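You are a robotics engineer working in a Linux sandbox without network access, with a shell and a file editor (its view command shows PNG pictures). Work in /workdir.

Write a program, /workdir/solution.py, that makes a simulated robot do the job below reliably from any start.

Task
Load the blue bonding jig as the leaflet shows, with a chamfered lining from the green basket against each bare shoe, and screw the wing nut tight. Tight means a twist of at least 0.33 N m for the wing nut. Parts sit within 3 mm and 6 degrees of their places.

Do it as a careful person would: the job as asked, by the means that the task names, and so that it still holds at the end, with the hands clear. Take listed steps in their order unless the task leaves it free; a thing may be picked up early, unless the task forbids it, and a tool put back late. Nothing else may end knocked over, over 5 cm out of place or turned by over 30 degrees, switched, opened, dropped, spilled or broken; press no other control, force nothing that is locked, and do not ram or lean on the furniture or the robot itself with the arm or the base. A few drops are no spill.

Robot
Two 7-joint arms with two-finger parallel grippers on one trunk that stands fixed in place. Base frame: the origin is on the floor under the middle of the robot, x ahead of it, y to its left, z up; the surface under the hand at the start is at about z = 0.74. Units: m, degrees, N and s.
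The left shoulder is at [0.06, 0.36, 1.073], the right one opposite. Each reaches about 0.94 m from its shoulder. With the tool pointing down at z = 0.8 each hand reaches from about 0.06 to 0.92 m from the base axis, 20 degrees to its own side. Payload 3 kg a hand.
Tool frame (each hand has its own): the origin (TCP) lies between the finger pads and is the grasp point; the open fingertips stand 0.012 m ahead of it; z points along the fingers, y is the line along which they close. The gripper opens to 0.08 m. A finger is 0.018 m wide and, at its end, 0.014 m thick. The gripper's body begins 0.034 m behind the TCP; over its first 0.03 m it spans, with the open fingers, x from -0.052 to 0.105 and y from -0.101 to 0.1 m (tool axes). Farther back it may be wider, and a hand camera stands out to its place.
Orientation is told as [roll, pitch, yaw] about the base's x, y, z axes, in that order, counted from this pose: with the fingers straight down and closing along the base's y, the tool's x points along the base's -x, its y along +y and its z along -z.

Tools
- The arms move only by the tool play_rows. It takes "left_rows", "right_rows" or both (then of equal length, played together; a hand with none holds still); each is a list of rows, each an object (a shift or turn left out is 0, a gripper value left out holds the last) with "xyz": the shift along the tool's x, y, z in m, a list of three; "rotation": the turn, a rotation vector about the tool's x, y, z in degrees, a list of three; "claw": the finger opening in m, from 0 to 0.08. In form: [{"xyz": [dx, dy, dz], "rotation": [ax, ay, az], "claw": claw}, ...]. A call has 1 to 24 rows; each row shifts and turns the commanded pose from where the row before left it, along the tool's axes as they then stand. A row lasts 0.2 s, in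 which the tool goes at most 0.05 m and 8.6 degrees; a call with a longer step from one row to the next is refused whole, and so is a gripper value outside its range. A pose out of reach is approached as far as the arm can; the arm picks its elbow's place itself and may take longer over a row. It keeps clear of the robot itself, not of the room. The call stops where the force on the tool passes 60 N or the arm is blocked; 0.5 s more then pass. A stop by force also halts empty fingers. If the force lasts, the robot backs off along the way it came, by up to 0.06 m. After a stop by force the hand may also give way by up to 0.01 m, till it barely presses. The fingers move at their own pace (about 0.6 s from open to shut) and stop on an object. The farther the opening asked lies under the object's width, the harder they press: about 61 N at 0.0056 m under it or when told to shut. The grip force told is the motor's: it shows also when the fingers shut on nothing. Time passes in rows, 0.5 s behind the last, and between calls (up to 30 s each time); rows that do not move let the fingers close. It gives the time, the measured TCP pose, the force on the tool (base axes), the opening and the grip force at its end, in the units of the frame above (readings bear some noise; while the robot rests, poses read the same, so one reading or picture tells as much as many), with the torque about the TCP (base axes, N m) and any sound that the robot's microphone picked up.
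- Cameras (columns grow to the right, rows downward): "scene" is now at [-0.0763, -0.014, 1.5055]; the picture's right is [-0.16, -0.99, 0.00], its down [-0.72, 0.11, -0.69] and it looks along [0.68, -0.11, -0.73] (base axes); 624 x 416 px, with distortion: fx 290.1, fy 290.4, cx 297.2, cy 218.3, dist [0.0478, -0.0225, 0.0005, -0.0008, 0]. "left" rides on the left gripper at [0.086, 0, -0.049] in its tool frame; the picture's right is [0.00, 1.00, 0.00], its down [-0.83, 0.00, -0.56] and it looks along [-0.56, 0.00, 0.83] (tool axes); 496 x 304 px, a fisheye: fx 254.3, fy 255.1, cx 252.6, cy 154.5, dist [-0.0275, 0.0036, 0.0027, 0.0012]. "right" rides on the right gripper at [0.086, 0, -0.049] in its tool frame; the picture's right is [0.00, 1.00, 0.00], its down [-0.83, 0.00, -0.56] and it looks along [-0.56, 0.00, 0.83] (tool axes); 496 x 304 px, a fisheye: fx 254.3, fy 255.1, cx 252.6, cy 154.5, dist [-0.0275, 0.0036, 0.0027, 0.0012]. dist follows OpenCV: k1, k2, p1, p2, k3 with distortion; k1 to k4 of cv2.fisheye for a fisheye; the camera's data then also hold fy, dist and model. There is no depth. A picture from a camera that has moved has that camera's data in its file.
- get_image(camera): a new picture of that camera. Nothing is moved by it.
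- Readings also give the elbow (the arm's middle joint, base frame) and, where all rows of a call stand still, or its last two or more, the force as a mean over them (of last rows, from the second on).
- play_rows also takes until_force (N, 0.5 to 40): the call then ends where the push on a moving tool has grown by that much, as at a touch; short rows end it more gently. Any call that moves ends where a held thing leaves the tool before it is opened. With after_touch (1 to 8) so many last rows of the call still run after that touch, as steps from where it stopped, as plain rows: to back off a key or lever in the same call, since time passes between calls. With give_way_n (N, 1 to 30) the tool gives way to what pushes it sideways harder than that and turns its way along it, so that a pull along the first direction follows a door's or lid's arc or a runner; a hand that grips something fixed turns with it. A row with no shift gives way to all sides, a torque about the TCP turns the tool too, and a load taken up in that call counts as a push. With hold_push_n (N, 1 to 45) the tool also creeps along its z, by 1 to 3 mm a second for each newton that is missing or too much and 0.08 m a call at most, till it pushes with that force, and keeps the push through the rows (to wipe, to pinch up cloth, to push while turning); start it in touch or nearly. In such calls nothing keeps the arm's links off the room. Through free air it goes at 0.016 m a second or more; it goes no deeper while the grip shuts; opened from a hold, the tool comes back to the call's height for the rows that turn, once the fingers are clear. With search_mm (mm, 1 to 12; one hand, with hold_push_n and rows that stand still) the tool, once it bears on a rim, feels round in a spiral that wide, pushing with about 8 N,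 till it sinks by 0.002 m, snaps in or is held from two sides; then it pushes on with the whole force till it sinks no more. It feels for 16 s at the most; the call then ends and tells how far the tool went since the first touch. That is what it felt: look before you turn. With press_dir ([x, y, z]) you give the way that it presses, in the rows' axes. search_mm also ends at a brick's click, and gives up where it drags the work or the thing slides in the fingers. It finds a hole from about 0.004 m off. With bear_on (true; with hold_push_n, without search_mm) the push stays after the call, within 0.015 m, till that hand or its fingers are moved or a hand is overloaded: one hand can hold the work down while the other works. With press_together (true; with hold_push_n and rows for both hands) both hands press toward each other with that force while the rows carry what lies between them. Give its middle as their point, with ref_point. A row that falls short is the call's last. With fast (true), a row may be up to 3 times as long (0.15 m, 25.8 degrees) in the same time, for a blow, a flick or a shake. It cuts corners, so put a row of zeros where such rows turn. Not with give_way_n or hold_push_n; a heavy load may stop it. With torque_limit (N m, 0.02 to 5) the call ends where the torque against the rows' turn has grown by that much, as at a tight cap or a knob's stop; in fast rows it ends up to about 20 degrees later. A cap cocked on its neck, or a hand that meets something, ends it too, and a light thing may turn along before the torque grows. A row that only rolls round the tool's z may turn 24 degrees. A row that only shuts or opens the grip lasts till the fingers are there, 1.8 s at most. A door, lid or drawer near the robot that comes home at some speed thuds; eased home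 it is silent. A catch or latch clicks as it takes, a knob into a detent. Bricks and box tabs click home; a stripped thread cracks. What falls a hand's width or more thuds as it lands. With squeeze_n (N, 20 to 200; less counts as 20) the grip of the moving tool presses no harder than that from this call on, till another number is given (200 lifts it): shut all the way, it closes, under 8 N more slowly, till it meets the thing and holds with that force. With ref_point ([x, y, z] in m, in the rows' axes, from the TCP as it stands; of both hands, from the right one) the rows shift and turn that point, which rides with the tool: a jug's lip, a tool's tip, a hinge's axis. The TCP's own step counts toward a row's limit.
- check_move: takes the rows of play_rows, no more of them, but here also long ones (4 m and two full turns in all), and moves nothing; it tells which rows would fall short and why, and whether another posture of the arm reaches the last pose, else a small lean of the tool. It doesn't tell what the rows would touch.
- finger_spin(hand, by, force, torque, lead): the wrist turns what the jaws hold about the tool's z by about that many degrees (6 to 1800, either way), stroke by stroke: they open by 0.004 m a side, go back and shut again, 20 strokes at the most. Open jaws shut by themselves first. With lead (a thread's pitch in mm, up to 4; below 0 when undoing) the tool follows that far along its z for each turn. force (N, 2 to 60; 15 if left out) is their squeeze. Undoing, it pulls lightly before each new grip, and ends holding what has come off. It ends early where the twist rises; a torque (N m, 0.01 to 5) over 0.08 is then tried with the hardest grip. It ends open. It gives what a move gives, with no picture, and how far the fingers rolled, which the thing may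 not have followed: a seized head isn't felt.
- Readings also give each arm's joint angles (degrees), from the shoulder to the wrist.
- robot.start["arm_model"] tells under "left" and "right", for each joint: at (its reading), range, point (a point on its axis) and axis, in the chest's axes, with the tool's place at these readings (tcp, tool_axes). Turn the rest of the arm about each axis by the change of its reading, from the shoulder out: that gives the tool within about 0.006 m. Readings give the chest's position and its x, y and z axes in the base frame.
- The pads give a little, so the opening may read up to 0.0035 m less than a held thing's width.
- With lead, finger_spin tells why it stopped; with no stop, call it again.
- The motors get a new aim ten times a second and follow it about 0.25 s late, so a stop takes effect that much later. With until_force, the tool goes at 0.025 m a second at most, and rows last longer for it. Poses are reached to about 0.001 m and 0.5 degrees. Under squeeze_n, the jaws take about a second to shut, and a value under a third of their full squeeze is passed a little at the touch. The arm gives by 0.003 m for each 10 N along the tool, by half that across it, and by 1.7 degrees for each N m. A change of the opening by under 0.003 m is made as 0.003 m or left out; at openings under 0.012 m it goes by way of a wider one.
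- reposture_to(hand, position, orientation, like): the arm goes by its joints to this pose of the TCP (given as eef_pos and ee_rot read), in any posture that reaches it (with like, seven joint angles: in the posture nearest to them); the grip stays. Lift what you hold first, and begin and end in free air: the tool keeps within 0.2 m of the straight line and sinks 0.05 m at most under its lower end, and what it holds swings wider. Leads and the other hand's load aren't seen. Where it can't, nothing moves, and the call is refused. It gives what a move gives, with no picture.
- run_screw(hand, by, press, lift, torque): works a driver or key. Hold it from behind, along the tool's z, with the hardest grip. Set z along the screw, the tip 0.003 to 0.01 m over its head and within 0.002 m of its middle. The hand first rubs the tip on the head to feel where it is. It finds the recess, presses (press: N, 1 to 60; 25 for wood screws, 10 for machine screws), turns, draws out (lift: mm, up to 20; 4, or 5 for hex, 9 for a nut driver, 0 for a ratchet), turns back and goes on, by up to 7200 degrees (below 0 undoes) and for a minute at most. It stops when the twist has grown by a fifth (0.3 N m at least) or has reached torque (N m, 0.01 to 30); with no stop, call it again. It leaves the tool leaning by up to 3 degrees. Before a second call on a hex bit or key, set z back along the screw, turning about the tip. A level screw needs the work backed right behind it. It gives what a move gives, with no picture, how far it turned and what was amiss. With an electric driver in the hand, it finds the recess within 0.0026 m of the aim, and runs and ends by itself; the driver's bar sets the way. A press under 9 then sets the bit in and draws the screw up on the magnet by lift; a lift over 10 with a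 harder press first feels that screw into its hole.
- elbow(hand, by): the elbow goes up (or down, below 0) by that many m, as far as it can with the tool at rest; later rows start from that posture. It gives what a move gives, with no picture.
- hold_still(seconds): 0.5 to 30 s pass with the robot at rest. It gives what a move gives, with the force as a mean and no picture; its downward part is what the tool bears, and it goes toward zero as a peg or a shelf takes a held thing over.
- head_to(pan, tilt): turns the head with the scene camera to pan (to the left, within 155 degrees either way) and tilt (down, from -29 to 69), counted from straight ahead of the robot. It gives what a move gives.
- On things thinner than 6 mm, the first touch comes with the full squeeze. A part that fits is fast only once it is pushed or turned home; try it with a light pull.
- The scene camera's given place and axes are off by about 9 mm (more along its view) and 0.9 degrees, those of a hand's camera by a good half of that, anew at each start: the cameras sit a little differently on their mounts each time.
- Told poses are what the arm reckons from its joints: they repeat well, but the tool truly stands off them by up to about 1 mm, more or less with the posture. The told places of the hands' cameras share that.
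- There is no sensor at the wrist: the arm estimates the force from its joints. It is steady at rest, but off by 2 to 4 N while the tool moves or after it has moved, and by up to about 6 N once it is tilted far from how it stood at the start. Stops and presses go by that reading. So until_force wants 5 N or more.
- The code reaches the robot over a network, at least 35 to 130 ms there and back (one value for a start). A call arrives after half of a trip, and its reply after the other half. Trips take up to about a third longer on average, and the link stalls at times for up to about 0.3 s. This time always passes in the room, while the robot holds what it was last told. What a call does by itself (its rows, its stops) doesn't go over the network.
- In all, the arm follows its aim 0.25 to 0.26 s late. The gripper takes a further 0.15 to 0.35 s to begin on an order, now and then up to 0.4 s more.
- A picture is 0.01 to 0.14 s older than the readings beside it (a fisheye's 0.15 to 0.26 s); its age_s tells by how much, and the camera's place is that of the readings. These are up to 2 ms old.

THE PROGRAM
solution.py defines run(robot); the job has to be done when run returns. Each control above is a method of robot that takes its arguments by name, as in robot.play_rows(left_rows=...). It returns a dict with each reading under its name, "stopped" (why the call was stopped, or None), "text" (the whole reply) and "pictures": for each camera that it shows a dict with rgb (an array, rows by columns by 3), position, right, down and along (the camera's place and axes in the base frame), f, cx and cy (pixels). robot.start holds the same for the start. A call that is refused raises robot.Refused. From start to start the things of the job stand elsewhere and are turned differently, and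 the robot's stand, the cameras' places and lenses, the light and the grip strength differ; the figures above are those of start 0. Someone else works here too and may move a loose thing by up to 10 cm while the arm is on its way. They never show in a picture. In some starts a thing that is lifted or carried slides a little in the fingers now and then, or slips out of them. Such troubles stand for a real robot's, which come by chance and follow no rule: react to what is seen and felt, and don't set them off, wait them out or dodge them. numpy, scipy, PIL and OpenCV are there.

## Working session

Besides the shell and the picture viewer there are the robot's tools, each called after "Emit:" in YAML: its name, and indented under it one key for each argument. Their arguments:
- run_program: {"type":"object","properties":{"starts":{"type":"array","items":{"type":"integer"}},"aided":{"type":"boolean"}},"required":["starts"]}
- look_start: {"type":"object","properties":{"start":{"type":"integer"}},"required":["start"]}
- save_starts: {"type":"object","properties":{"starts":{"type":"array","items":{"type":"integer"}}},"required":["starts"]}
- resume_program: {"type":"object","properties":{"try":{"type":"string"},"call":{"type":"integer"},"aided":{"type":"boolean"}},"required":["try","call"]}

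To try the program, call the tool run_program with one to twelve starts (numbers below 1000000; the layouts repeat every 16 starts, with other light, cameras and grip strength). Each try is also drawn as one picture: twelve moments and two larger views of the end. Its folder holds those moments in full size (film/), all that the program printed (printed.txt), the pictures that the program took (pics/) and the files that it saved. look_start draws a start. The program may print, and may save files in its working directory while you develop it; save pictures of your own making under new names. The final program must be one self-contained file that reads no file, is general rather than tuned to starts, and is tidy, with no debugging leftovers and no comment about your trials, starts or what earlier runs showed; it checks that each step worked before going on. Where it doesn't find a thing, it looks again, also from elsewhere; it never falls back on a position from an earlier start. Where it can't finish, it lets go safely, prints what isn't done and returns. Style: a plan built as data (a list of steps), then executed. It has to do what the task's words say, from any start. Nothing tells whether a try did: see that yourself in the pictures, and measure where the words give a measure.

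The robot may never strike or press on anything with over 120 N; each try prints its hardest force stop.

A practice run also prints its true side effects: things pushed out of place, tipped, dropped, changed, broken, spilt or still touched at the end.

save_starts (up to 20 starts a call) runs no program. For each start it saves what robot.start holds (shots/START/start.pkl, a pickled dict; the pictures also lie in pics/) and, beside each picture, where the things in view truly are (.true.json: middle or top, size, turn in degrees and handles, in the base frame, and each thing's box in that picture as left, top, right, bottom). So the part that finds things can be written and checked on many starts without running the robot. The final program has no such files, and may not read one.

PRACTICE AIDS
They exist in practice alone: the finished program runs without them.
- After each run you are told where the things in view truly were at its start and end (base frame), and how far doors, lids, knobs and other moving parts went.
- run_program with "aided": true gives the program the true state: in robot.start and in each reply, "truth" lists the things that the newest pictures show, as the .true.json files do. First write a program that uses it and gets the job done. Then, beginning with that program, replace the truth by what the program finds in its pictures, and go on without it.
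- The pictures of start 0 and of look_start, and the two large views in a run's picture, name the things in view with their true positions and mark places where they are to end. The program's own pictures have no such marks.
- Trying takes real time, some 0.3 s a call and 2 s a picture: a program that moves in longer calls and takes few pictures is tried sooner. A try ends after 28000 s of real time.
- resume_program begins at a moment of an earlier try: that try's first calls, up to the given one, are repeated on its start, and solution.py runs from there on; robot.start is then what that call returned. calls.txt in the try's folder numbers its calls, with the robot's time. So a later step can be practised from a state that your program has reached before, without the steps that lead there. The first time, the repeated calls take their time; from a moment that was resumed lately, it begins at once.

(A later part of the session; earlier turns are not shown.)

Emit:
run_program:
  starts: [126,127,128,129,130,131,132,133,134,135,136,137]

```text
start 126: the program ran to its end; ended at 593 s after 320 calls; force stops 0; side effects: none; picture: runs/065_start126/film.png
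truly, at the start (base frame, m): clamp ring middle [0.592, -0.239, 0.749], turned -45.0 degrees; spreader cone middle [0.617, 0.044, 0.755], turned 65.0 degrees; chamfered lining middle [0.444, 0.215, 0.755], turned -5.0 degrees; bare clutch shoe middle [0.424, -0.167, 0.752], turned -89.0 degrees; chamfered lining middle [0.499, 0.226, 0.755], turned 2.0 degrees; bare clutch shoe middle [0.349, -0.213, 0.752], turned -1.0 degrees; chamfered lining middle [0.554, 0.217, 0.755], turned 9.0 degrees; bare clutch shoe middle [0.437, -0.274, 0.752], turned 135.0 degrees; thick washer middle [0.371, -0.075, 0.756], turned 96.0 degrees; wing nut middle [0.64, -0.086, 0.753], turned -50.0 degrees; green basket middle [0.5, 0.221, 0.78], turned 1.0 degrees; washer rest middle [0.371, -0.075, 0.748], turned -84.0 degrees; red-taped bundle middle [0.471, -0.367, 0.752], turned 77.0 degrees; blue-taped bundle middle [0.591, -0.421, 0.752], turned -101.0 degrees
truly, at the end (base frame, m): clamp ring middle [0.49, -0.014, 0.763], turned -16.0 degrees; spreader cone middle [0.49, -0.014, 0.776], turned 33.0 degrees; chamfered lining middle [0.443, -0.014, 0.765], turned -180.0 degrees; bare clutch shoe middle [0.505, -0.043, 0.766], turned -61.0 degrees; chamfered lining middle [0.514, 0.027, 0.765], turned 59.0 degrees; bare clutch shoe middle [0.506, 0.013, 0.766], turned 59.0 degrees; chamfered lining middle [0.513, -0.057, 0.765], turned -62.0 degrees; bare clutch shoe middle [0.457, -0.014, 0.766], turned 179.0 degrees; thick washer middle [0.49, -0.015, 0.791], turned 95.0 degrees; wing nut middle [0.49, -0.015, 0.804], turned 179.0 degrees; brown mailer front wall middle [0.336, -0.651, 0.743], turned to 0.0 degrees (shut 90.0, open 0.0); brown mailer right front ear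 middle [0.335, -0.77, 0.743], turned to -0.0 degrees (shut 90.0, open 0.0); brown mailer middle [0.424, -0.653, 0.743], turned -91.0 degrees; brown mailer left front ear middle [0.34, -0.532, 0.743], turned to -0.0 degrees (shut 90.0, open 0.0); brown mailer right outer wall middle [0.421, -0.778, 0.743], turned to 0.0 degrees (shut 90.0, open 0.0); brown mailer left outer wall middle [0.426, -0.528, 0.743], turned to 0.0 degrees (shut 90.0, open 0.0)
truly, parts that move: brown mailer front wall turns from 90 (shut) to 0 (open) degrees: 0 at the start, 0 to 0 on the way, 0 at the end; brown mailer right front ear turns from 90 (shut) to 0 (open) degrees: -0 at the start, -0 to -0 on the way, -0 at the end; brown mailer left front ear turns from 90 (shut) to 0 (open) degrees: -0 at the start, -0 to -0 on the way, -0 at the end; brown mailer right outer wall turns from 90 (shut) to 0 (open) degrees: 0 at the start, 0 to 0 on the way, 0 at the end; brown mailer left outer wall turns from 90 (shut) to 0 (open) degrees: 0 at the start, 0 to 0 on the way, 0 at the end; brown mailer left inner wall turns from 90 (shut) to 0 (open) degrees: 0 at the start, 0 to 0 on the way, 0 at the end; brown mailer left wall top turns from 90 (shut) to 0 (open) degrees: 0 at the start, 0 to 0 on the way, 0 at the end; brown mailer left lid wing turns from 90 (shut) to 0 (open) degrees: 0 at the start, 0 to 0 on the way, 0 at the end
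Trouble: the shoe has moved.
ALL DONE

start 127: the program ran to its end; ended at 650 s after 329 calls; force stops 0; side effects: none; picture: runs/065_start127/film.png
truly, at the start (base frame, m): clamp ring middle [0.882, -0.055, 0.748], turned -66.0 degrees; spreader cone middle [0.727, 0.146, 0.754], turned 80.0 degrees; chamfered lining middle [0.454, 0.135, 0.754], turned 36.0 degrees; bare clutch shoe middle [0.707, -0.081, 0.751], turned -76.0 degrees; chamfered lining middle [0.489, 0.179, 0.754], turned 43.0 degrees; bare clutch shoe middle [0.629, -0.148, 0.751], turned 58.0 degrees; chamfered lining middle [0.537, 0.208, 0.754], turned 50.0 degrees; bare clutch shoe middle [0.776, -0.202, 0.751], turned -154.0 degrees; thick washer middle [0.548, -0.069, 0.755], turned 144.0 degrees; wing nut middle [0.792, 0.054, 0.752], turned -76.0 degrees; washer rest middle [0.548, -0.069, 0.747], turned -36.0 degrees; green basket middle [0.493, 0.176, 0.779], turned 42.0 degrees; red-taped bundle middle [0.901, -0.238, 0.761], turned -58.0 degrees
truly, at the end (base frame, m): clamp ring middle [0.665, 0.022, 0.762], turned -129.0 degrees; spreader cone middle [0.664, 0.022, 0.775], turned -11.0 degrees; chamfered lining middle [0.631, -0.01, 0.765], turned -137.0 degrees; bare clutch shoe middle [0.696, 0.013, 0.765], turned -16.0 degrees; chamfered lining middle [0.654, 0.068, 0.765], turned 103.0 degrees; bare clutch shoe middle [0.657, 0.054, 0.765], turned 104.0 degrees; chamfered lining middle [0.71, 0.01, 0.765], turned -16.0 degrees; bare clutch shoe middle [0.642, 0.0, 0.765], turned -136.0 degrees; thick washer middle [0.665, 0.023, 0.79], turned 97.0 degrees; wing nut middle [0.665, 0.022, 0.803], turned -12.0 degrees; door lever middle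 [0.627, 0.821, 1.022], turned to -0.0 degrees (shut 0.0, open 40.0); door middle [0.426, 1.028, 1.0], turned to 0.0 degrees (shut 0.0, open 100.0)
truly, parts that move: door lever turns from 0 (shut) to 40 (open) degrees: -0 at the start, -0 to -0 on the way, -0 at the end; door turns from 0 (shut) to 100 (open) degrees: 0 at the start, 0 to 0 on the way, 0 at the end; brown mailer left inner wall turns from 90 (shut) to 0 (open) degrees: 0 at the start, 0 to 0 on the way, 0 at the end; brown mailer left outer wall turns from 90 (shut) to 0 (open) degrees: 0 at the start, 0 to 0 on the way, 0 at the end; brown mailer left front ear turns from 90 (shut) to 0 (open) degrees: -0 at the start, -0 to -0 on the way, -0 at the end; brown mailer left wall top turns from 90 (shut) to 0 (open) degrees: 0 at the start, 0 to 0 on the way, 0 at the end; brown mailer left back ear turns from 90 (shut) to 0 (open) degrees: 0 at the start, 0 to 0 on the way, 0 at the end; brown mailer left lid wing turns from 90 (shut) to 0 (open) degrees: 0 at the start, 0 to 0 on the way, 0 at the end
Trouble: the lining is not on its seat.
ALL DONE

start 128: the program ran to its end; ended at 554 s after 280 calls; force stops 0; side effects: none; picture: runs/065_start128/film.png
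truly, at the start (base frame, m): clamp ring middle [0.894, -0.171, 0.747], turned -131.0 degrees; spreader cone middle [0.707, 0.011, 0.754], turned -71.0 degrees; chamfered lining middle [0.475, 0.066, 0.753], turned 30.0 degrees; bare clutch shoe middle [0.585, -0.261, 0.75], turned 168.0 degrees; chamfered lining middle [0.514, 0.106, 0.753], turned 37.0 degrees; bare clutch shoe middle [0.657, -0.308, 0.75], turned -68.0 degrees; chamfered lining middle [0.565, 0.13, 0.753], turned 44.0 degrees; bare clutch shoe middle [0.756, -0.259, 0.75], turned -137.0 degrees; thick washer middle [0.52, -0.146, 0.754], turned 112.0 degrees; wing nut middle [0.769, -0.09, 0.751], turned 95.0 degrees; green basket middle [0.518, 0.103, 0.778], turned 36.0 degrees; washer rest middle [0.52, -0.146, 0.746], turned -68.0 degrees
truly, at the end (base frame, m): clamp ring middle [0.652, -0.084, 0.761], turned -165.0 degrees; spreader cone middle [0.653, -0.083, 0.774], turned -88.0 degrees; chamfered lining middle [0.618, -0.115, 0.764], turned -137.0 degrees; bare clutch shoe middle [0.646, -0.051, 0.764], turned 102.0 degrees; chamfered lining middle [0.642, -0.037, 0.764], turned 103.0 degrees; bare clutch shoe middle [0.683, -0.093, 0.764], turned -17.0 degrees; chamfered lining middle [0.698, -0.096, 0.764], turned -18.0 degrees; bare clutch shoe middle [0.629, -0.105, 0.764], turned -137.0 degrees; thick washer middle [0.653, -0.084, 0.789], turned 107.0 degrees; wing nut middle [0.652, -0.083, 0.802], turned -120.0 degrees; door middle [0.444, 0.93, 0.999], turned to 0.0 degrees (shut 0.0, open 100.0); door lever middle [0.638, 0.716, 1.021], turned to -0.0 degrees (shut 0.0, open 40.0)
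truly, parts that move: door turns from 0 (shut) to 100 (open) degrees: 0 at the start, 0 to 0 on the way, 0 at the end; door lever turns from 0 (shut) to 40 (open) degrees: -0 at the start, -0 to -0 on the way, -0 at the end; brown mailer left inner wall turns from 90 (shut) to 0 (open) degrees: 0 at the start, 0 to 0 on the way, 0 at the end; brown mailer left wall top turns from 90 (shut) to 0 (open) degrees: 0 at the start, 0 to 0 on the way, 0 at the end; brown mailer left back ear turns from 90 (shut) to 0 (open) degrees: 0 at the start, 0 to 0 on the way, 0 at the end; brown mailer left outer wall turns from 90 (shut) to 0 (open) degrees: 0 at the start, 0 to 0 on the way, 0 at the end
ALL DONE

start 129: the program ran to its end; ended at 679 s after 327 calls; force stops 0; side effects: none; picture: runs/065_start129/film.png
truly, at the start (base frame, m): clamp ring middle [0.876, -0.027, 0.75], turned 146.0 degrees; spreader cone middle [0.736, 0.161, 0.756], turned 49.0 degrees; chamfered lining middle [0.49, 0.114, 0.756], turned 47.0 degrees; bare clutch shoe middle [0.7, -0.133, 0.753], turned -176.0 degrees; chamfered lining middle [0.515, 0.164, 0.756], turned 54.0 degrees; bare clutch shoe middle [0.832, -0.17, 0.753], turned -55.0 degrees; chamfered lining middle [0.556, 0.202, 0.756], turned 61.0 degrees; bare clutch shoe middle [0.746, -0.231, 0.753], turned -103.0 degrees; thick washer middle [0.6, -0.028, 0.757], turned 144.0 degrees; wing nut middle [0.797, 0.123, 0.755], turned -39.0 degrees; washer rest middle [0.6, -0.028, 0.749], turned -36.0 degrees; green basket middle [0.52, 0.163, 0.781], turned 53.0 degrees; leaflet middle [0.862, 0.307, 0.876], turned -27.0 degrees
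truly, at the end (base frame, m): clamp ring middle [0.706, 0.048, 0.764], turned -153.0 degrees; spreader cone middle [0.707, 0.049, 0.777], turned 131.0 degrees; chamfered lining middle [0.677, 0.013, 0.767], turned -129.0 degrees; bare clutch shoe middle [0.694, 0.079, 0.767], turned 112.0 degrees; chamfered lining middle [0.689, 0.092, 0.767], turned 112.0 degrees; bare clutch shoe middle [0.738, 0.044, 0.767], turned -9.0 degrees; chamfered lining middle [0.753, 0.041, 0.767], turned -9.0 degrees; bare clutch shoe middle [0.687, 0.024, 0.767], turned -128.0 degrees; thick washer middle [0.707, 0.048, 0.792], turned -102.0 degrees; wing nut middle [0.706, 0.049, 0.805], turned -92.0 degrees; door lever middle [0.563, 0.835, 1.024], turned to -0.0 degrees (shut 0.0, open 40.0); door middle [0.337, 1.015, 1.002], turned to 0.0 degrees (shut 0.0, open 100.0)
truly, parts that move: door lever turns from 0 (shut) to 40 (open) degrees: -0 at the start, -0 to -0 on the way, -0 at the end; door turns from 0 (shut) to 100 (open) degrees: 0 at the start, 0 to 0 on the way, 0 at the end; brown mailer left inner wall turns from 90 (shut) to 0 (open) degrees: 0 at the start, 0 to 0 on the way, 0 at the end; brown mailer left wall top turns from 90 (shut) to 0 (open) degrees: 0 at the start, 0 to 0 on the way, 0 at the end; brown mailer left front ear turns from 90 (shut) to 0 (open) degrees: -0 at the start, -0 to -0 on the way, -0 at the end; brown mailer left outer wall turns from 90 (shut) to 0 (open) degrees: 0 at the start, 0 to 0 on the way, 0 at the end
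Trouble: the right arm was held up: stopped in row 8 (right hand): the held thing left the tool; the commanded pose is now the measured one.
ALL DONE

start 130: the program ran to its end; ended at 532 s after 277 calls; force stops 0; side effects: none; picture: runs/065_start130/film.png
truly, at the start (base frame, m): clamp ring middle [0.646, -0.174, 0.745], turned 104.0 degrees; spreader cone middle [0.644, 0.066, 0.751], turned -162.0 degrees; chamfered lining middle [0.406, 0.206, 0.751], turned 2.0 degrees; bare clutch shoe middle [0.527, -0.061, 0.748], turned 97.0 degrees; chamfered lining middle [0.46, 0.223, 0.751], turned 9.0 degrees; bare clutch shoe middle [0.393, -0.075, 0.748], turned -7.0 degrees; chamfered lining middle [0.515, 0.221, 0.751], turned 16.0 degrees; bare clutch shoe middle [0.524, -0.235, 0.748], turned -74.0 degrees; thick washer middle [0.363, 0.049, 0.752], turned 83.0 degrees; wing nut middle [0.697, -0.052, 0.749], turned -56.0 degrees; green basket middle [0.462, 0.219, 0.776], turned 8.0 degrees; leaflet middle [0.84, 0.146, 0.871], turned -91.0 degrees; blue-taped bundle middle [0.67, -0.348, 0.748], turned -94.0 degrees; red-taped bundle middle [0.545, -0.305, 0.748], turned -96.0 degrees
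truly, at the end (base frame, m): clamp ring middle [0.522, 0.043, 0.759], turned 124.0 degrees; spreader cone middle [0.521, 0.043, 0.772], turned 158.0 degrees; chamfered lining middle [0.475, 0.039, 0.762], turned -174.0 degrees; bare clutch shoe middle [0.535, 0.073, 0.762], turned 65.0 degrees; chamfered lining middle [0.541, 0.087, 0.762], turned 66.0 degrees; bare clutch shoe middle [0.489, 0.04, 0.762], turned -173.0 degrees; chamfered lining middle [0.548, 0.005, 0.762], turned -53.0 degrees; bare clutch shoe middle [0.54, 0.017, 0.762], turned -54.0 degrees; thick washer middle [0.521, 0.043, 0.787], turned 73.0 degrees; wing nut middle [0.521, 0.043, 0.8], turned 84.0 degrees; brown mailer front wall middle [0.445, -0.607, 0.739], turned to 0.0 degrees (shut 90.0, open 0.0); brown mailer right front ear middle [0.458, -0.726, 0.739], turned to -0.0 degrees (shut 90.0, open 0.0); brown mailer left front ear middle [0.435, -0.488, 0.739], turned to -0.0 degrees (shut 90.0, open 0.0); brown mailer middle [0.532, -0.599, 0.739], turned -84.0 degrees; brown mailer right outer wall middle [0.544, -0.723, 0.739], turned to 0.0 degrees (shut 90.0, open 0.0); brown mailer right wall top middle [0.547, -0.754, 0.739], turned to 0.0 degrees (shut 90.0, open 0.0)
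truly, parts that move: brown mailer front wall turns from 90 (shut) to 0 (open) degrees: 0 at the start, 0 to 0 on the way, 0 at the end; brown mailer right front ear turns from 90 (shut) to 0 (open) degrees: -0 at the start, -0 to -0 on the way, -0 at the end; brown mailer left front ear turns from 90 (shut) to 0 (open) degrees: -0 at the start, -0 to -0 on the way, -0 at the end; brown mailer right outer wall turns from 90 (shut) to 0 (open) degrees: 0 at the start, 0 to 0 on the way, 0 at the end; brown mailer right wall top turns from 90 (shut) to 0 (open) degrees: 0 at the start, 0 to 0 on the way, 0 at the end; brown mailer left inner wall turns from 90 (shut) to 0 (open) degrees: 0 at the start, 0 to 0 on the way, 0 at the end; brown mailer left wall top turns from 90 (shut) to 0 (open) degrees: 0 at the start, 0 to 0 on the way, 0 at the end; brown mailer left outer wall turns from 90 (shut) to 0 (open) degrees: 0 at the start, 0 to 0 on the way, 0 at the end
ALL DONE

start 131: the program ran to its end; ended at 603 s after 324 calls; force stops 0; side effects: none; picture: runs/065_start131/film.png
truly, at the start (base frame, m): clamp ring middle [0.567, -0.208, 0.748], turned 20.0 degrees; spreader cone middle [0.651, 0.012, 0.754], turned 90.0 degrees; chamfered lining middle [0.494, 0.207, 0.754], turned -22.0 degrees; bare clutch shoe middle [0.37, -0.127, 0.751], turned -116.0 degrees; chamfered lining middle [0.549, 0.201, 0.754], turned -15.0 degrees; bare clutch shoe middle [0.424, -0.226, 0.751], turned -96.0 degrees; chamfered lining middle [0.599, 0.176, 0.754], turned -8.0 degrees; bare clutch shoe middle [0.33, -0.221, 0.751], turned -162.0 degrees; thick washer middle [0.341, 0.021, 0.755], turned 89.0 degrees; wing nut middle [0.695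, -0.064, 0.752], turned 39.0 degrees; green basket middle [0.549, 0.196, 0.779], turned -16.0 degrees; leaflet middle [0.851, 0.004, 0.873], turned -87.0 degrees; red-taped bundle middle [0.496, -0.36, 0.751], turned 79.0 degrees; blue-taped bundle middle [0.618, -0.41, 0.751], turned -99.0 degrees
truly, at the end (base frame, m): clamp ring middle [0.503, -0.007, 0.762], turned 41.0 degrees; spreader cone middle [0.503, -0.007, 0.775], turned 61.0 degrees; chamfered lining middle [0.456, -0.008, 0.765], turned -179.0 degrees; bare clutch shoe middle [0.519, -0.036, 0.765], turned -59.0 degrees; chamfered lining middle [0.526, 0.035, 0.765], turned 60.0 degrees; bare clutch shoe middle [0.518, 0.021, 0.765], turned 61.0 degrees; chamfered lining middle [0.527, -0.048, 0.765], turned -59.0 degrees; bare clutch shoe middle [0.47, -0.008, 0.765], turned -180.0 degrees; thick washer middle [0.502, -0.007, 0.79], turned 74.0 degrees; wing nut middle [0.502, -0.007, 0.803], turned -9.0 degrees; brown mailer front wall middle [0.372, -0.649, 0.742], turned to 0.0 degrees (shut 90.0, open 0.0); brown mailer right front ear middle [0.374, -0.768, 0.742], turned to -0.0 degrees (shut 90.0, open 0.0); brown mailer left front ear middle [0.371, -0.53, 0.742], turned to -0.0 degrees (shut 90.0, open 0.0); brown mailer middle [0.459, -0.648, 0.742], turned -89.0 degrees; brown mailer right outer wall middle [0.46, -0.773, 0.742], turned to 0.0 degrees (shut 90.0, open 0.0); brown mailer left outer wall middle [0.457, -0.523, 0.742], turned to 0.0 degrees (shut 90.0, open 0.0)
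truly, parts that move: brown mailer front wall turns from 90 (shut) to 0 (open) degrees: 0 at the start, 0 to 0 on the way, 0 at the end; brown mailer right front ear turns from 90 (shut) to 0 (open) degrees: -0 at the start, -0 to -0 on the way, -0 at the end; brown mailer left front ear turns from 90 (shut) to 0 (open) degrees: -0 at the start, -0 to -0 on the way, -0 at the end; brown mailer right outer wall turns from 90 (shut) to 0 (open) degrees: 0 at the start, 0 to 0 on the way, 0 at the end; brown mailer left outer wall turns from 90 (shut) to 0 (open) degrees: 0 at the start, 0 to 0 on the way, 0 at the end; brown mailer left inner wall turns from 90 (shut) to 0 (open) degrees: 0 at the start, 0 to 0 on the way, 0 at the end; brown mailer left wall top turns from 90 (shut) to 0 (open) degrees: 0 at the start, 0 to 0 on the way, 0 at the end; brown mailer left lid wing turns from 90 (shut) to 0 (open) degrees: 0 at the start, 0 to 0 on the way, 0 at the end
ALL DONE

start 132: the program ran to its end; ended at 549 s after 288 calls; force stops 0; side effects: none; picture: runs/065_start132/film.png
truly, at the start (base frame, m): clamp ring middle [0.589, -0.168, 0.754], turned 118.0 degrees; spreader cone middle [0.65, 0.078, 0.76], turned -5.0 degrees; chamfered lining middle [0.376, 0.181, 0.76], turned 2.0 degrees; bare clutch shoe middle [0.355, -0.101, 0.757], turned 179.0 degrees; chamfered lining middle [0.429, 0.199, 0.76], turned 9.0 degrees; bare clutch shoe middle [0.459, -0.229, 0.757], turned -89.0 degrees; chamfered lining middle [0.485, 0.196, 0.76], turned 16.0 degrees; bare clutch shoe middle [0.36, -0.214, 0.757], turned 109.0 degrees; thick washer middle [0.436, -0.111, 0.761], turned 94.0 degrees; wing nut middle [0.667, -0.038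, 0.759], turned -4.0 degrees; green basket middle [0.431, 0.194, 0.785], turned 8.0 degrees; washer rest middle [0.436, -0.111, 0.753], turned -86.0 degrees; leaflet middle [0.828, 0.109, 0.88], turned -79.0 degrees; red-taped bundle middle [0.505, -0.328, 0.757], turned -96.0 degrees; blue-taped bundle middle [0.63, -0.372, 0.757], turned -94.0 degrees
truly, at the end (base frame, m): clamp ring middle [0.482, 0.02, 0.768], turned 138.0 degrees; spreader cone middle [0.483, 0.02, 0.781], turned 77.0 degrees; chamfered lining middle [0.436, 0.016, 0.771], turned -175.0 degrees; bare clutch shoe middle [0.496, 0.05, 0.771], turned 65.0 degrees; chamfered lining middle [0.502, 0.063, 0.771], turned 66.0 degrees; bare clutch shoe middle [0.502, -0.006, 0.771], turned -55.0 degrees; chamfered lining middle [0.51, -0.018, 0.771], turned -54.0 degrees; bare clutch shoe middle [0.45, 0.017, 0.771], turned -175.0 degrees; thick washer middle [0.483, 0.021, 0.796], turned 98.0 degrees; wing nut middle [0.483, 0.02, 0.809], turned 158.0 degrees; brown mailer front wall middle [0.404, -0.63, 0.748], turned to 0.0 degrees (shut 90.0, open 0.0); brown mailer right front ear middle [0.416, -0.749, 0.748], turned to -0.0 degrees (shut 90.0, open 0.0); brown mailer left front ear middle [0.394, -0.511, 0.748], turned to -0.0 degrees (shut 90.0, open 0.0); brown mailer middle [0.49, -0.622, 0.748], turned -85.0 degrees; brown mailer right outer wall middle [0.502, -0.746, 0.748], turned to 0.0 degrees (shut 90.0, open 0.0); brown mailer right wall top middle [0.505, -0.778, 0.748], turned to 0.0 degrees (shut 90.0, open 0.0)
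truly, parts that move: brown mailer front wall turns from 90 (shut) to 0 (open) degrees: 0 at the start, 0 to 0 on the way, 0 at the end; brown mailer right front ear turns from 90 (shut) to 0 (open) degrees: -0 at the start, -0 to -0 on the way, -0 at the end; brown mailer left front ear turns from 90 (shut) to 0 (open) degrees: -0 at the start, -0 to -0 on the way, -0 at the end; brown mailer right outer wall turns from 90 (shut) to 0 (open) degrees: 0 at the start, 0 to 0 on the way, 0 at the end; brown mailer right wall top turns from 90 (shut) to 0 (open) degrees: 0 at the start, 0 to 0 on the way, 0 at the end; brown mailer left inner wall turns from 90 (shut) to 0 (open) degrees: 0 at the start, 0 to 0 on the way, 0 at the end; brown mailer left wall top turns from 90 (shut) to 0 (open) degrees: 0 at the start, 0 to 0 on the way, 0 at the end; brown mailer left outer wall turns from 90 (shut) to 0 (open) degrees: 0 at the start, 0 to 0 on the way, 0 at the end
ALL DONE

start 133: the program ran to its end; ended at 608 s after 309 calls; force stops 0; side effects: none; picture: runs/065_start133/film.png
truly, at the start (base frame, m): clamp ring middle [0.711, -0.201, 0.752], turned 86.0 degrees; spreader cone middle [0.575, -0.163, 0.758], turned -96.0 degrees; chamfered lining middle [0.506, 0.184, 0.758], turned -4.0 degrees; bare clutch shoe middle [0.45, -0.087, 0.755], turned 121.0 degrees; chamfered lining middle [0.561, 0.196, 0.758], turned 3.0 degrees; bare clutch shoe middle [0.45, -0.169, 0.755], turned -60.0 degrees; chamfered lining middle [0.616, 0.187, 0.758], turned 10.0 degrees; bare clutch shoe middle [0.476, -0.27, 0.755], turned 147.0 degrees; thick washer middle [0.422, -0.005, 0.759], turned 111.0 degrees; wing nut middle [0.667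, 0.021, 0.756], turned -47.0 degrees; washer rest middle [0.422, -0.005, 0.751], turned -69.0 degrees; red-taped bundle middle [0.601, -0.333, 0.755], turned 85.0 degrees; green basket middle [0.563, 0.191, 0.783], turned 2.0 degrees; brown mailer left inner wall middle [0.571, -0.437, 0.746], turned to 0.0 degrees (shut 90.0, open 0.0); blue-taped bundle middle [0.727, -0.371, 0.755], turned -93.0 degrees; brown mailer left wall top middle [0.574, -0.468, 0.746], turned to 0.0 degrees (shut 90.0, open 0.0)
truly, at the end (base frame, m): clamp ring middle [0.573, 0.019, 0.766], turned 108.0 degrees; spreader cone middle [0.573, 0.019, 0.779], turned -74.0 degrees; chamfered lining middle [0.527, 0.014, 0.769], turned -176.0 degrees; bare clutch shoe middle [0.586, 0.048, 0.769], turned 66.0 degrees; chamfered lining middle [0.592, 0.061, 0.769], turned 64.0 degrees; bare clutch shoe middle [0.592, -0.007, 0.769], turned -53.0 degrees; chamfered lining middle [0.601, -0.018, 0.769], turned -54.0 degrees; bare clutch shoe middle [0.541, 0.015, 0.769], turned -174.0 degrees; thick washer middle [0.573, 0.018, 0.794], turned 100.0 degrees; wing nut middle [0.573, 0.019, 0.807], turned 164.0 degrees; brown mailer front wall middle [0.505, -0.633, 0.746], turned to 0.0 degrees (shut 90.0, open 0.0); brown mailer right front ear middle [0.519, -0.751, 0.746], turned to -0.0 degrees (shut 90.0, open 0.0); brown mailer left front ear middle [0.493, -0.514, 0.746], turned to -0.0 degrees (shut 90.0, open 0.0); brown mailer middle [0.591, -0.623, 0.746], turned -84.0 degrees
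truly, parts that move: brown mailer left inner wall turns from 90 (shut) to 0 (open) degrees: 0 at the start, 0 to 0 on the way, 0 at the end; brown mailer left wall top turns from 90 (shut) to 0 (open) degrees: 0 at the start, 0 to 0 on the way, 0 at the end; brown mailer front wall turns from 90 (shut) to 0 (open) degrees: 0 at the start, 0 to 0 on the way, 0 at the end; brown mailer right front ear turns from 90 (shut) to 0 (open) degrees: -0 at the start, -0 to -0 on the way, -0 at the end; brown mailer left front ear turns from 90 (shut) to 0 (open) degrees: -0 at the start, -0 to -0 on the way, -0 at the end; brown mailer left outer wall turns from 90 (shut) to 0 (open) degrees: 0 at the start, 0 to 0 on the way, 0 at the end; brown mailer left back ear turns from 90 (shut) to 0 (open) degrees: 0 at the start, 0 to 0 on the way, 0 at the end
ALL DONE

start 134: the program ran to its end; ended at 639 s after 330 calls; force stops 0; side effects: none; picture: runs/065_start134/film.png
truly, at the start (base frame, m): clamp ring middle [0.879, -0.067, 0.741], turned 138.0 degrees; spreader cone middle [0.696, 0.143, 0.747], turned 25.0 degrees; chamfered lining middle [0.478, 0.173, 0.747], turned 42.0 degrees; bare clutch shoe middle [0.672, -0.178, 0.744], turned -41.0 degrees; chamfered lining middle [0.508, 0.221, 0.747], turned 49.0 degrees; bare clutch shoe middle [0.768, -0.123, 0.744], turned 40.0 degrees; chamfered lining middle [0.552, 0.255, 0.747], turned 56.0 degrees; bare clutch shoe middle [0.805, -0.298, 0.744], turned 115.0 degrees; thick washer middle [0.516, -0.043, 0.748], turned 161.0 degrees; wing nut middle [0.854, 0.048, 0.745], turned -112.0 degrees; green basket middle [0.512, 0.219, 0.772], turned 48.0 degrees; washer rest middle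 [0.516, -0.043, 0.74], turned -19.0 degrees; leaflet middle [0.89, 0.273, 0.866], turned -52.0 degrees; red-taped bundle middle [0.906, -0.229, 0.744], turned -55.0 degrees
truly, at the end (base frame, m): clamp ring middle [0.658, 0.016, 0.755], turned 93.0 degrees; spreader cone middle [0.659, 0.016, 0.768], turned 12.0 degrees; chamfered lining middle [0.626, -0.019, 0.757], turned -133.0 degrees; bare clutch shoe middle [0.691, 0.009, 0.758], turned -13.0 degrees; chamfered lining middle [0.646, 0.062, 0.757], turned 105.0 degrees; bare clutch shoe middle [0.649, 0.047, 0.758], turned 108.0 degrees; chamfered lining middle [0.705, 0.006, 0.757], turned -12.0 degrees; bare clutch shoe middle [0.637, -0.008, 0.758], turned -133.0 degrees; thick washer middle [0.659, 0.015, 0.782], turned 103.0 degrees; wing nut middle [0.658, 0.016, 0.796], turned -21.0 degrees; door lever middle [0.579, 0.812, 1.014], turned to -0.0 degrees (shut 0.0, open 40.0); door middle [0.368, 1.009, 0.993], turned to 0.0 degrees (shut 0.0, open 100.0)
truly, parts that move: door lever turns from 0 (shut) to 40 (open) degrees: -0 at the start, -0 to -0 on the way, -0 at the end; door turns from 0 (shut) to 100 (open) degrees: 0 at the start, 0 to 0 on the way, 0 at the end; brown mailer left inner wall turns from 90 (shut) to 0 (open) degrees: 0 at the start, 0 to 0 on the way, 0 at the end; brown mailer left wall top turns from 90 (shut) to 0 (open) degrees: 0 at the start, 0 to 0 on the way, 0 at the end; brown mailer left outer wall turns from 90 (shut) to 0 (open) degrees: 0 at the start, 0 to 0 on the way, 0 at the end; brown mailer left front ear turns from 90 (shut) to 0 (open) degrees: -0 at the start, -0 to -0 on the way, -0 at the end; brown mailer left back ear turns from 90 (shut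) to 0 (open) degrees: 0 at the start, 0 to 0 on the way, 0 at the end
ALL DONE

start 135: the program ran to its end; ended at 624 s after 318 calls; force stops 0; side effects: none; picture: runs/065_start135/film.png
truly, at the start (base frame, m): clamp ring middle [0.817, -0.136, 0.739], turned 133.0 degrees; spreader cone middle [0.751, 0.139, 0.745], turned -49.0 degrees; chamfered lining middle [0.457, 0.086, 0.745], turned 48.0 degrees; bare clutch shoe middle [0.62, -0.201, 0.742], turned 69.0 degrees; chamfered lining middle [0.482, 0.137, 0.745], turned 55.0 degrees; bare clutch shoe middle [0.683, -0.172, 0.742], turned 49.0 degrees; chamfered lining middle [0.522, 0.175, 0.745], turned 62.0 degrees; bare clutch shoe middle [0.69, -0.278, 0.742], turned -175.0 degrees; thick washer middle [0.524, -0.101, 0.746], turned 155.0 degrees; wing nut middle [0.752, 0.002, 0.743], turned 146.0 degrees; green basket middle [0.487, 0.135, 0.77], turned 54.0 degrees; washer rest middle [0.524, -0.101, 0.738], turned -25.0 degrees; red-taped bundle middle [0.893, -0.268, 0.742], turned 125.0 degrees; leaflet middle [0.918, 0.208, 0.865], turned -40.0 degrees
truly, at the end (base frame, m): clamp ring middle [0.646, -0.017, 0.753], turned 150.0 degrees; spreader cone middle [0.646, -0.017, 0.766], turned 177.0 degrees; chamfered lining middle [0.614, -0.051, 0.756], turned -135.0 degrees; bare clutch shoe middle [0.637, 0.014, 0.756], turned 107.0 degrees; chamfered lining middle [0.632, 0.028, 0.756], turned 104.0 degrees; bare clutch shoe middle [0.678, -0.025, 0.756], turned -14.0 degrees; chamfered lining middle [0.692, -0.028, 0.756], turned -15.0 degrees; bare clutch shoe middle [0.624, -0.04, 0.756], turned -134.0 degrees; thick washer middle [0.646, -0.017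, 0.781], turned 97.0 degrees; wing nut middle [0.646, -0.017, 0.794], turned -7.0 degrees; door lever middle [0.576, 0.78, 1.013], turned to -0.0 degrees (shut 0.0, open 40.0); door middle [0.367, 0.979, 0.991], turned to 0.0 degrees (shut 0.0, open 100.0)
truly, parts that move: door lever turns from 0 (shut) to 40 (open) degrees: -0 at the start, -0 to -0 on the way, -0 at the end; door turns from 0 (shut) to 100 (open) degrees: 0 at the start, 0 to 0 on the way, 0 at the end; brown mailer left inner wall turns from 90 (shut) to 0 (open) degrees: 0 at the start, 0 to 0 on the way, 0 at the end; brown mailer left wall top turns from 90 (shut) to 0 (open) degrees: 0 at the start, 0 to 0 on the way, 0 at the end; brown mailer left front ear turns from 90 (shut) to 0 (open) degrees: -0 at the start, -0 to -0 on the way, -0 at the end
ALL DONE

start 136: the program ran to its end; ended at 770 s after 394 calls; force stops 0; side effects: none; picture: runs/065_start136/film.png
truly, at the start (base frame, m): clamp ring middle [0.798, -0.065, 0.75], turned 128.0 degrees; spreader cone middle [0.657, 0.085, 0.756], turned 135.0 degrees; chamfered lining middle [0.435, 0.091, 0.756], turned 40.0 degrees; bare clutch shoe middle [0.592, -0.189, 0.753], turned 94.0 degrees; chamfered lining middle [0.466, 0.137, 0.756], turned 47.0 degrees; bare clutch shoe middle [0.781, -0.218, 0.753], turned -46.0 degrees; chamfered lining middle [0.512, 0.169, 0.756], turned 54.0 degrees; bare clutch shoe middle [0.669, -0.246, 0.753], turned -101.0 degrees; thick washer middle [0.516, -0.065, 0.757], turned 131.0 degrees; wing nut middle [0.731, 0.041, 0.755], turned 124.0 degrees; green basket middle [0.471, 0.135, 0.781], turned 46.0 degrees; leaflet middle [0.8, 0.264, 0.876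], turned -38.0 degrees; washer rest middle [0.516, -0.065, 0.749], turned -49.0 degrees
truly, at the end (base frame, m): clamp ring middle [0.622, -0.034, 0.764], turned 142.0 degrees; spreader cone middle [0.622, -0.034, 0.777], turned 58.0 degrees; chamfered lining middle [0.589, -0.065, 0.767], turned -137.0 degrees; bare clutch shoe middle [0.615, -0.002, 0.768], turned 104.0 degrees; chamfered lining middle [0.611, 0.012, 0.767], turned 105.0 degrees; bare clutch shoe middle [0.654, -0.042, 0.767], turned -16.0 degrees; chamfered lining middle [0.667, -0.047, 0.767], turned -18.0 degrees; bare clutch shoe middle [0.599, -0.056, 0.767], turned -136.0 degrees; thick washer middle [0.622, -0.033, 0.792], turned -177.0 degrees; wing nut middle [0.622, -0.034, 0.806], turned 159.0 degrees; door lever middle [0.59, 0.765, 1.024], turned to -0.0 degrees (shut 0.0, open 40.0); door middle [0.391, 0.974, 1.002], turned to 0.0 degrees (shut 0.0, open 100.0)
truly, parts that move: door lever turns from 0 (shut) to 40 (open) degrees: -0 at the start, -0 to -0 on the way, -0 at the end; door turns from 0 (shut) to 100 (open) degrees: 0 at the start, 0 to 0 on the way, 0 at the end; brown mailer left inner wall turns from 90 (shut) to 0 (open) degrees: 0 at the start, 0 to 0 on the way, 0 at the end; brown mailer left wall top turns from 90 (shut) to 0 (open) degrees: 0 at the start, 0 to 0 on the way, 0 at the end; brown mailer left outer wall turns from 90 (shut) to 0 (open) degrees: 0 at the start, 0 to 0 on the way, 0 at the end; brown mailer left back ear turns from 90 (shut) to 0 (open) degrees: 0 at the start, 0 to 0 on the way, 0 at the end
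Trouble: the grip missed the washer.
Trouble: the grip missed the washer.
Trouble: no hand can bring the washer to its seat.
Trouble: the grip missed the washer.
Trouble: the grip missed the washer.
Trouble: no hand can bring the washer to its seat.
ALL DONE

start 137: the program ran to its end; ended at 584 s after 290 calls; force stops 0; side effects: none; picture: runs/065_start137/film.png
truly, at the start (base frame, m): clamp ring middle [0.625, -0.583, 0.745], turned 74.0 degrees; spreader cone middle [0.666, -0.336, 0.751], turned -5.0 degrees; chamfered lining middle [0.487, -0.189, 0.751], turned 0.0 degrees; bare clutch shoe middle [0.377, -0.491, 0.748], turned 173.0 degrees; chamfered lining middle [0.541, -0.173, 0.751], turned 7.0 degrees; bare clutch shoe middle [0.474, -0.528, 0.748], turned -84.0 degrees; chamfered lining middle [0.596, -0.177, 0.751], turned 14.0 degrees; bare clutch shoe middle [0.447, -0.622, 0.748], turned -43.0 degrees; thick washer middle [0.41, -0.39, 0.752], turned 112.0 degrees; wing nut middle [0.663, -0.467, 0.749], turned -176.0 degrees; washer rest middle [0.41, -0.39, 0.744], turned -68.0 degrees; green basket middle [0.543, -0.178, 0.776], turned 6.0 degrees; red-taped bundle middle [0.549, -0.737, 0.748], turned -97.0 degrees; brown mailer left inner wall middle [0.515, -0.844, 0.739], turned to 0.0 degrees (shut 90.0, open 0.0)
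truly, at the end (base frame, m): clamp ring middle [0.529, -0.389, 0.759], turned 95.0 degrees; spreader cone middle [0.53, -0.389, 0.772], turned -15.0 degrees; chamfered lining middle [0.484, -0.392, 0.762], turned -175.0 degrees; bare clutch shoe middle [0.498, -0.391, 0.762], turned -175.0 degrees; chamfered lining middle [0.549, -0.345, 0.762], turned 67.0 degrees; bare clutch shoe middle [0.548, -0.415, 0.762], turned -55.0 degrees; chamfered lining middle [0.556, -0.426, 0.762], turned -55.0 degrees; bare clutch shoe middle [0.544, -0.359, 0.762], turned 65.0 degrees; thick washer middle [0.529, -0.389, 0.787], turned 25.0 degrees; wing nut middle [0.53, -0.388, 0.8], turned -52.0 degrees; red-taped bundle middle [0.549, -0.737, 0.748], turned -97.0 degrees; brown mailer left inner wall middle [0.515, -0.844, 0.739], turned to 0.0 degrees (shut 90.0, open 0.0); washer rest middle [0.41, -0.39, 0.744], turned -68.0 degrees; brown mailer left front ear middle [0.435, -0.919, 0.739], turned to -0.0 degrees (shut 90.0, open 0.0)
truly, parts that move: brown mailer left inner wall turns from 90 (shut) to 0 (open) degrees: 0 at the start, 0 to 0 on the way, 0 at the end; brown mailer left front ear turns from 90 (shut) to 0 (open) degrees: -0 at the start, -0 to -0 on the way, -0 at the end; brown mailer left wall top turns from 90 (shut) to 0 (open) degrees: 0 at the start, 0 to 0 on the way, 0 at the end; brown mailer left outer wall turns from 90 (shut) to 0 (open) degrees: 0 at the start, 0 to 0 on the way, 0 at the end; brown mailer left back ear turns from 90 (shut) to 0 (open) degrees: 0 at the start, 0 to 0 on the way, 0 at the end; brown mailer left lid wing turns from 90 (shut) to 0 (open) degrees: 0 at the start, 0 to 0 on the way, 0 at the end
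ALL DONE
```

```bash
cd /workdir; mkdir -p bak/j; cp dev/p[0-9]*_*.py bak/j/; cat tr.sh; ls runs/065_start136 | head; grep -n "" runs/065_start136/*.txt | grep -v calls.txt | awk '/spreader cone/{f=1} f' | cut -d: -f3- | cut -c1-190 | head -90
```

```text
#!/bin/bash
# compact trace
grep -v "^   \[.*\] \[" runs/$1/dbg.txt | grep "shove\|choose\|Trouble\|width\|fallen\|== step\|DONE\|stopped\|DROP" | cut -c1-${2:-110}
calls.txt
dbg.txt
film
film.png
log.pkl
pics
printed.txt
solution.py
DBG survey [ 0.71 -0.13  0.74] [('shoe', 1.56), ('shoe', 1.5), ('shoe', 1.82), ('clamp ring', 1.91), ('spreader cone', 1.45), ('washer', 1.91), ('wing nut', 1.94)]
== step 2 put the first shoe on its pins call 21 cpu 29
DBG choose right [30.3  0.  10.5] 80.0 lean 0 0 0 0
   [23] picture
DBG again shoe 1.44 [-0.34 -0.11 -0.12 -0.   -0.    0.6 ]
   [25] picture
DBG close 0.8 557 [ 0.23 -0.22 -0.1  -0.   -0.   -0.01]
DBG grasp off [ 0.61 -0.15 -0.75  0.2   0.2  -0.19] 0.0
DBG width 76.39999999999999
   [33] picture
DBG held 0.87 541 [-0.8   0.12  0.6  -0.04 -0.46  0.7 ]
DBG held 0.88 540 [-1.19  0.1   0.85 -0.35 -0.65  0.24]
DBG line up [ 0.27  0.39 -0.2  -0.08  0.13  0.09] [-0.46 -0.08 -0.   -0.04 -0.56  1.  ]
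DBG lowered 0.3 0.5294701750687691 [-0.3  2.2 -0.5]
   [41] picture
DBG seated shoe 0.92 [-0.39 -0.93  0.71 -0.08 -0.24  0.44] 1.1571285185525202 0.5063832474485936
== step 3 put the second shoe on its pins call 41 cpu 32
DBG choose right [30.3  0.  10.5] 80.0 lean 0 0 0 0
   [43] picture
DBG again shoe 1.54 [ 0.07  0.33 -0.04  0.    0.    0.4 ]
   [45] picture
DBG close 0.89 504 [ 0.12 -0.15 -0.24  0.    0.   -0.17]
DBG grasp off [ 0.27  0.24  0.54 -0.   -0.3  -0.26] 0.0
DBG width 76.39999999999999
   [51] picture
DBG held 0.92 504 [-0.51  0.02 -0.61 -0.15 -0.61 -0.09]
DBG held 0.92 504 [-0.62  0.04 -0.51 -0.15 -0.56 -0.02]
DBG line up [-0.31  0.27 -0.18  0.05  0.04 -0.03] [-0.75 -0.34 -0.01 -0.25 -0.71 -0.42]
DBG lowered 0.3 0.7238958323434463 [-0.9  1.   1. ]
   [59] picture
DBG seated shoe 0.94 [-0.42  0.22  1.58  0.12  1.   -0.13] 1.0469985561389912 1.017514207611683
== step 4 put the third shoe on its pins call 59 cpu 34
DBG choose right [30.3  0.  10.5] 80.0 lean 0 0 0 0
   [61] picture
DBG again shoe 1.6 [ 1.66  1.02 -0.19 -0.    0.   -0.25]
   [63] picture
DBG close 0.88 504 [-0.91  0.41 -0.49 -0.    0.   -0.57]
DBG grasp off [-0.53 -0.3  -0.18  0.1  -0.1   0.17] 0.0
DBG width 76.6
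   [71] picture
DBG held 0.91 504 [ 0.33  0.14 -0.16 -0.11  0.13 -0.73]
DBG held 0.91 504 [ 0.33  0.14 -0.16 -0.11  0.13 -0.73]
DBG line up [ 0.4   0.08 -0.8   0.16 -0.06  0.05] [ 0.02  1.   -0.   -0.11  0.23 -0.98]
DBG lowered 0.3 1.0975261856616125 [0.5 1.8 1.4]
   [79] picture
DBG seated shoe 0.95 [ 0.19  0.77  1.3   0.01  0.01 -0.02] 1.5113069427201866 0.028322652340696072
== step 5 lay the clamp ring round the shoes call 79 cpu 36
DBG choose right [ 0.  57.6  4.5] 24 lean 0 0 0 0
   [81] picture
DBG again clamp ring 1.64 [ 1.97  1.66  0.08  0.   -0.   -0.  ]
   [83] picture
DBG close 0.75 1217 [-0.94 -0.32 -0.73 -0.   -0.   -0.  ]
DBG grasp off [-0.36  0.45 -0.13 -0.2   0.3  -0.1 ] 0.0
DBG width 5.8
   [91] picture
DBG held 0.86 966 [-0.11  0.32  0.5  -0.39 -0.29 -0.52]
DBG held 0.85 974 [-0.94  0.22  0.76 -0.28 -0.2   0.24]
DBG line up [-0.14  0.57 -0.46 -0.11  0.12  0.04] [ 0.12  0.04  0.   -0.39 -0.19 -0.28]
DBG lowered 16.4875 16.59659515639955 [ 0.2  2.6 -2. ]
   [99] picture
DBG seated clamp ring 0.88 [-0.53 -0.38  0.48 -0.1   0.04 -0.  ] 0.800654134568116 0.10780946015262272
== step 6 stand the first lining between a shoe and the ring call 99 cpu 44
   [101] picture
DBG survey [0.47 0.13 0.74] [('spreader cone', 1.45), ('washer', 1.91), ('wing nut', 1.94), ('lining', 1.99), ('lining', 1.89), ('lining', 1.93)]
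DBG choose right [51.7   0.   11.63] 22 lean 0 0 6 6
   [103] picture
DBG again lining 1.99 [ 0.87 -0.03 -0.02 -0.    0.    0.61]
   [105] picture
DBG close 0.88 367 [-0.58 -0.05  0.   -0.    0.    0.11]
DBG grasp off [-0.27  0.3   0.58 -0.46 -0.2  -0.4 ] 0.0
DBG width 3.8
   [113] picture
DBG held 0.91 233 [-0.25 -0.1  -0.52  0.01  0.52  1.01]
DBG held 0.93 233 [ 0.15 -0.03 -0.93  0.01  0.49  0.79]
DBG line up [ 0.36  0.81 -0.31 -0.11 -0.05  0.05] [-0.62  1.27 -0.06  0.07  0.63  1.46]
DBG lowered 11.8 11.97051722181497 [-0.2  0.9  0.2]
   [120] picture
DBG seated lining 0.85 [-0.24 -0.11 -0.94 -0.35 -0.91  0.44] 0.5394706466107405 1.0738895525020187
   [122] picture
DBG seated lining 0.88 [-0.8  -0.4   0.5  -0.46  0.59  0.62] 0.7298211178516076 0.9726445112314823
== step 7 stand the second lining between a shoe and the ring call 122 cpu 57
DBG choose right [51.7   0.   11.63] 22 lean 0 0 15 6
   [124] picture
DBG again lining 2.07 [-0.1  -1.01 -0.02 -0.    0.    0.2 ]
   [126] picture
DBG close 0.93 368 [ 0.56  0.56 -0.01 -0.    0.   -0.05]
DBG grasp off [ 0.01 -0.47  1.18 -0.11 -0.02  0.08] 0.0
DBG width 3.8
   [134] picture
DBG held 0.67 234 [-0.19 -0.06 -0.26 -0.83 -1.32 -0.06]
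```

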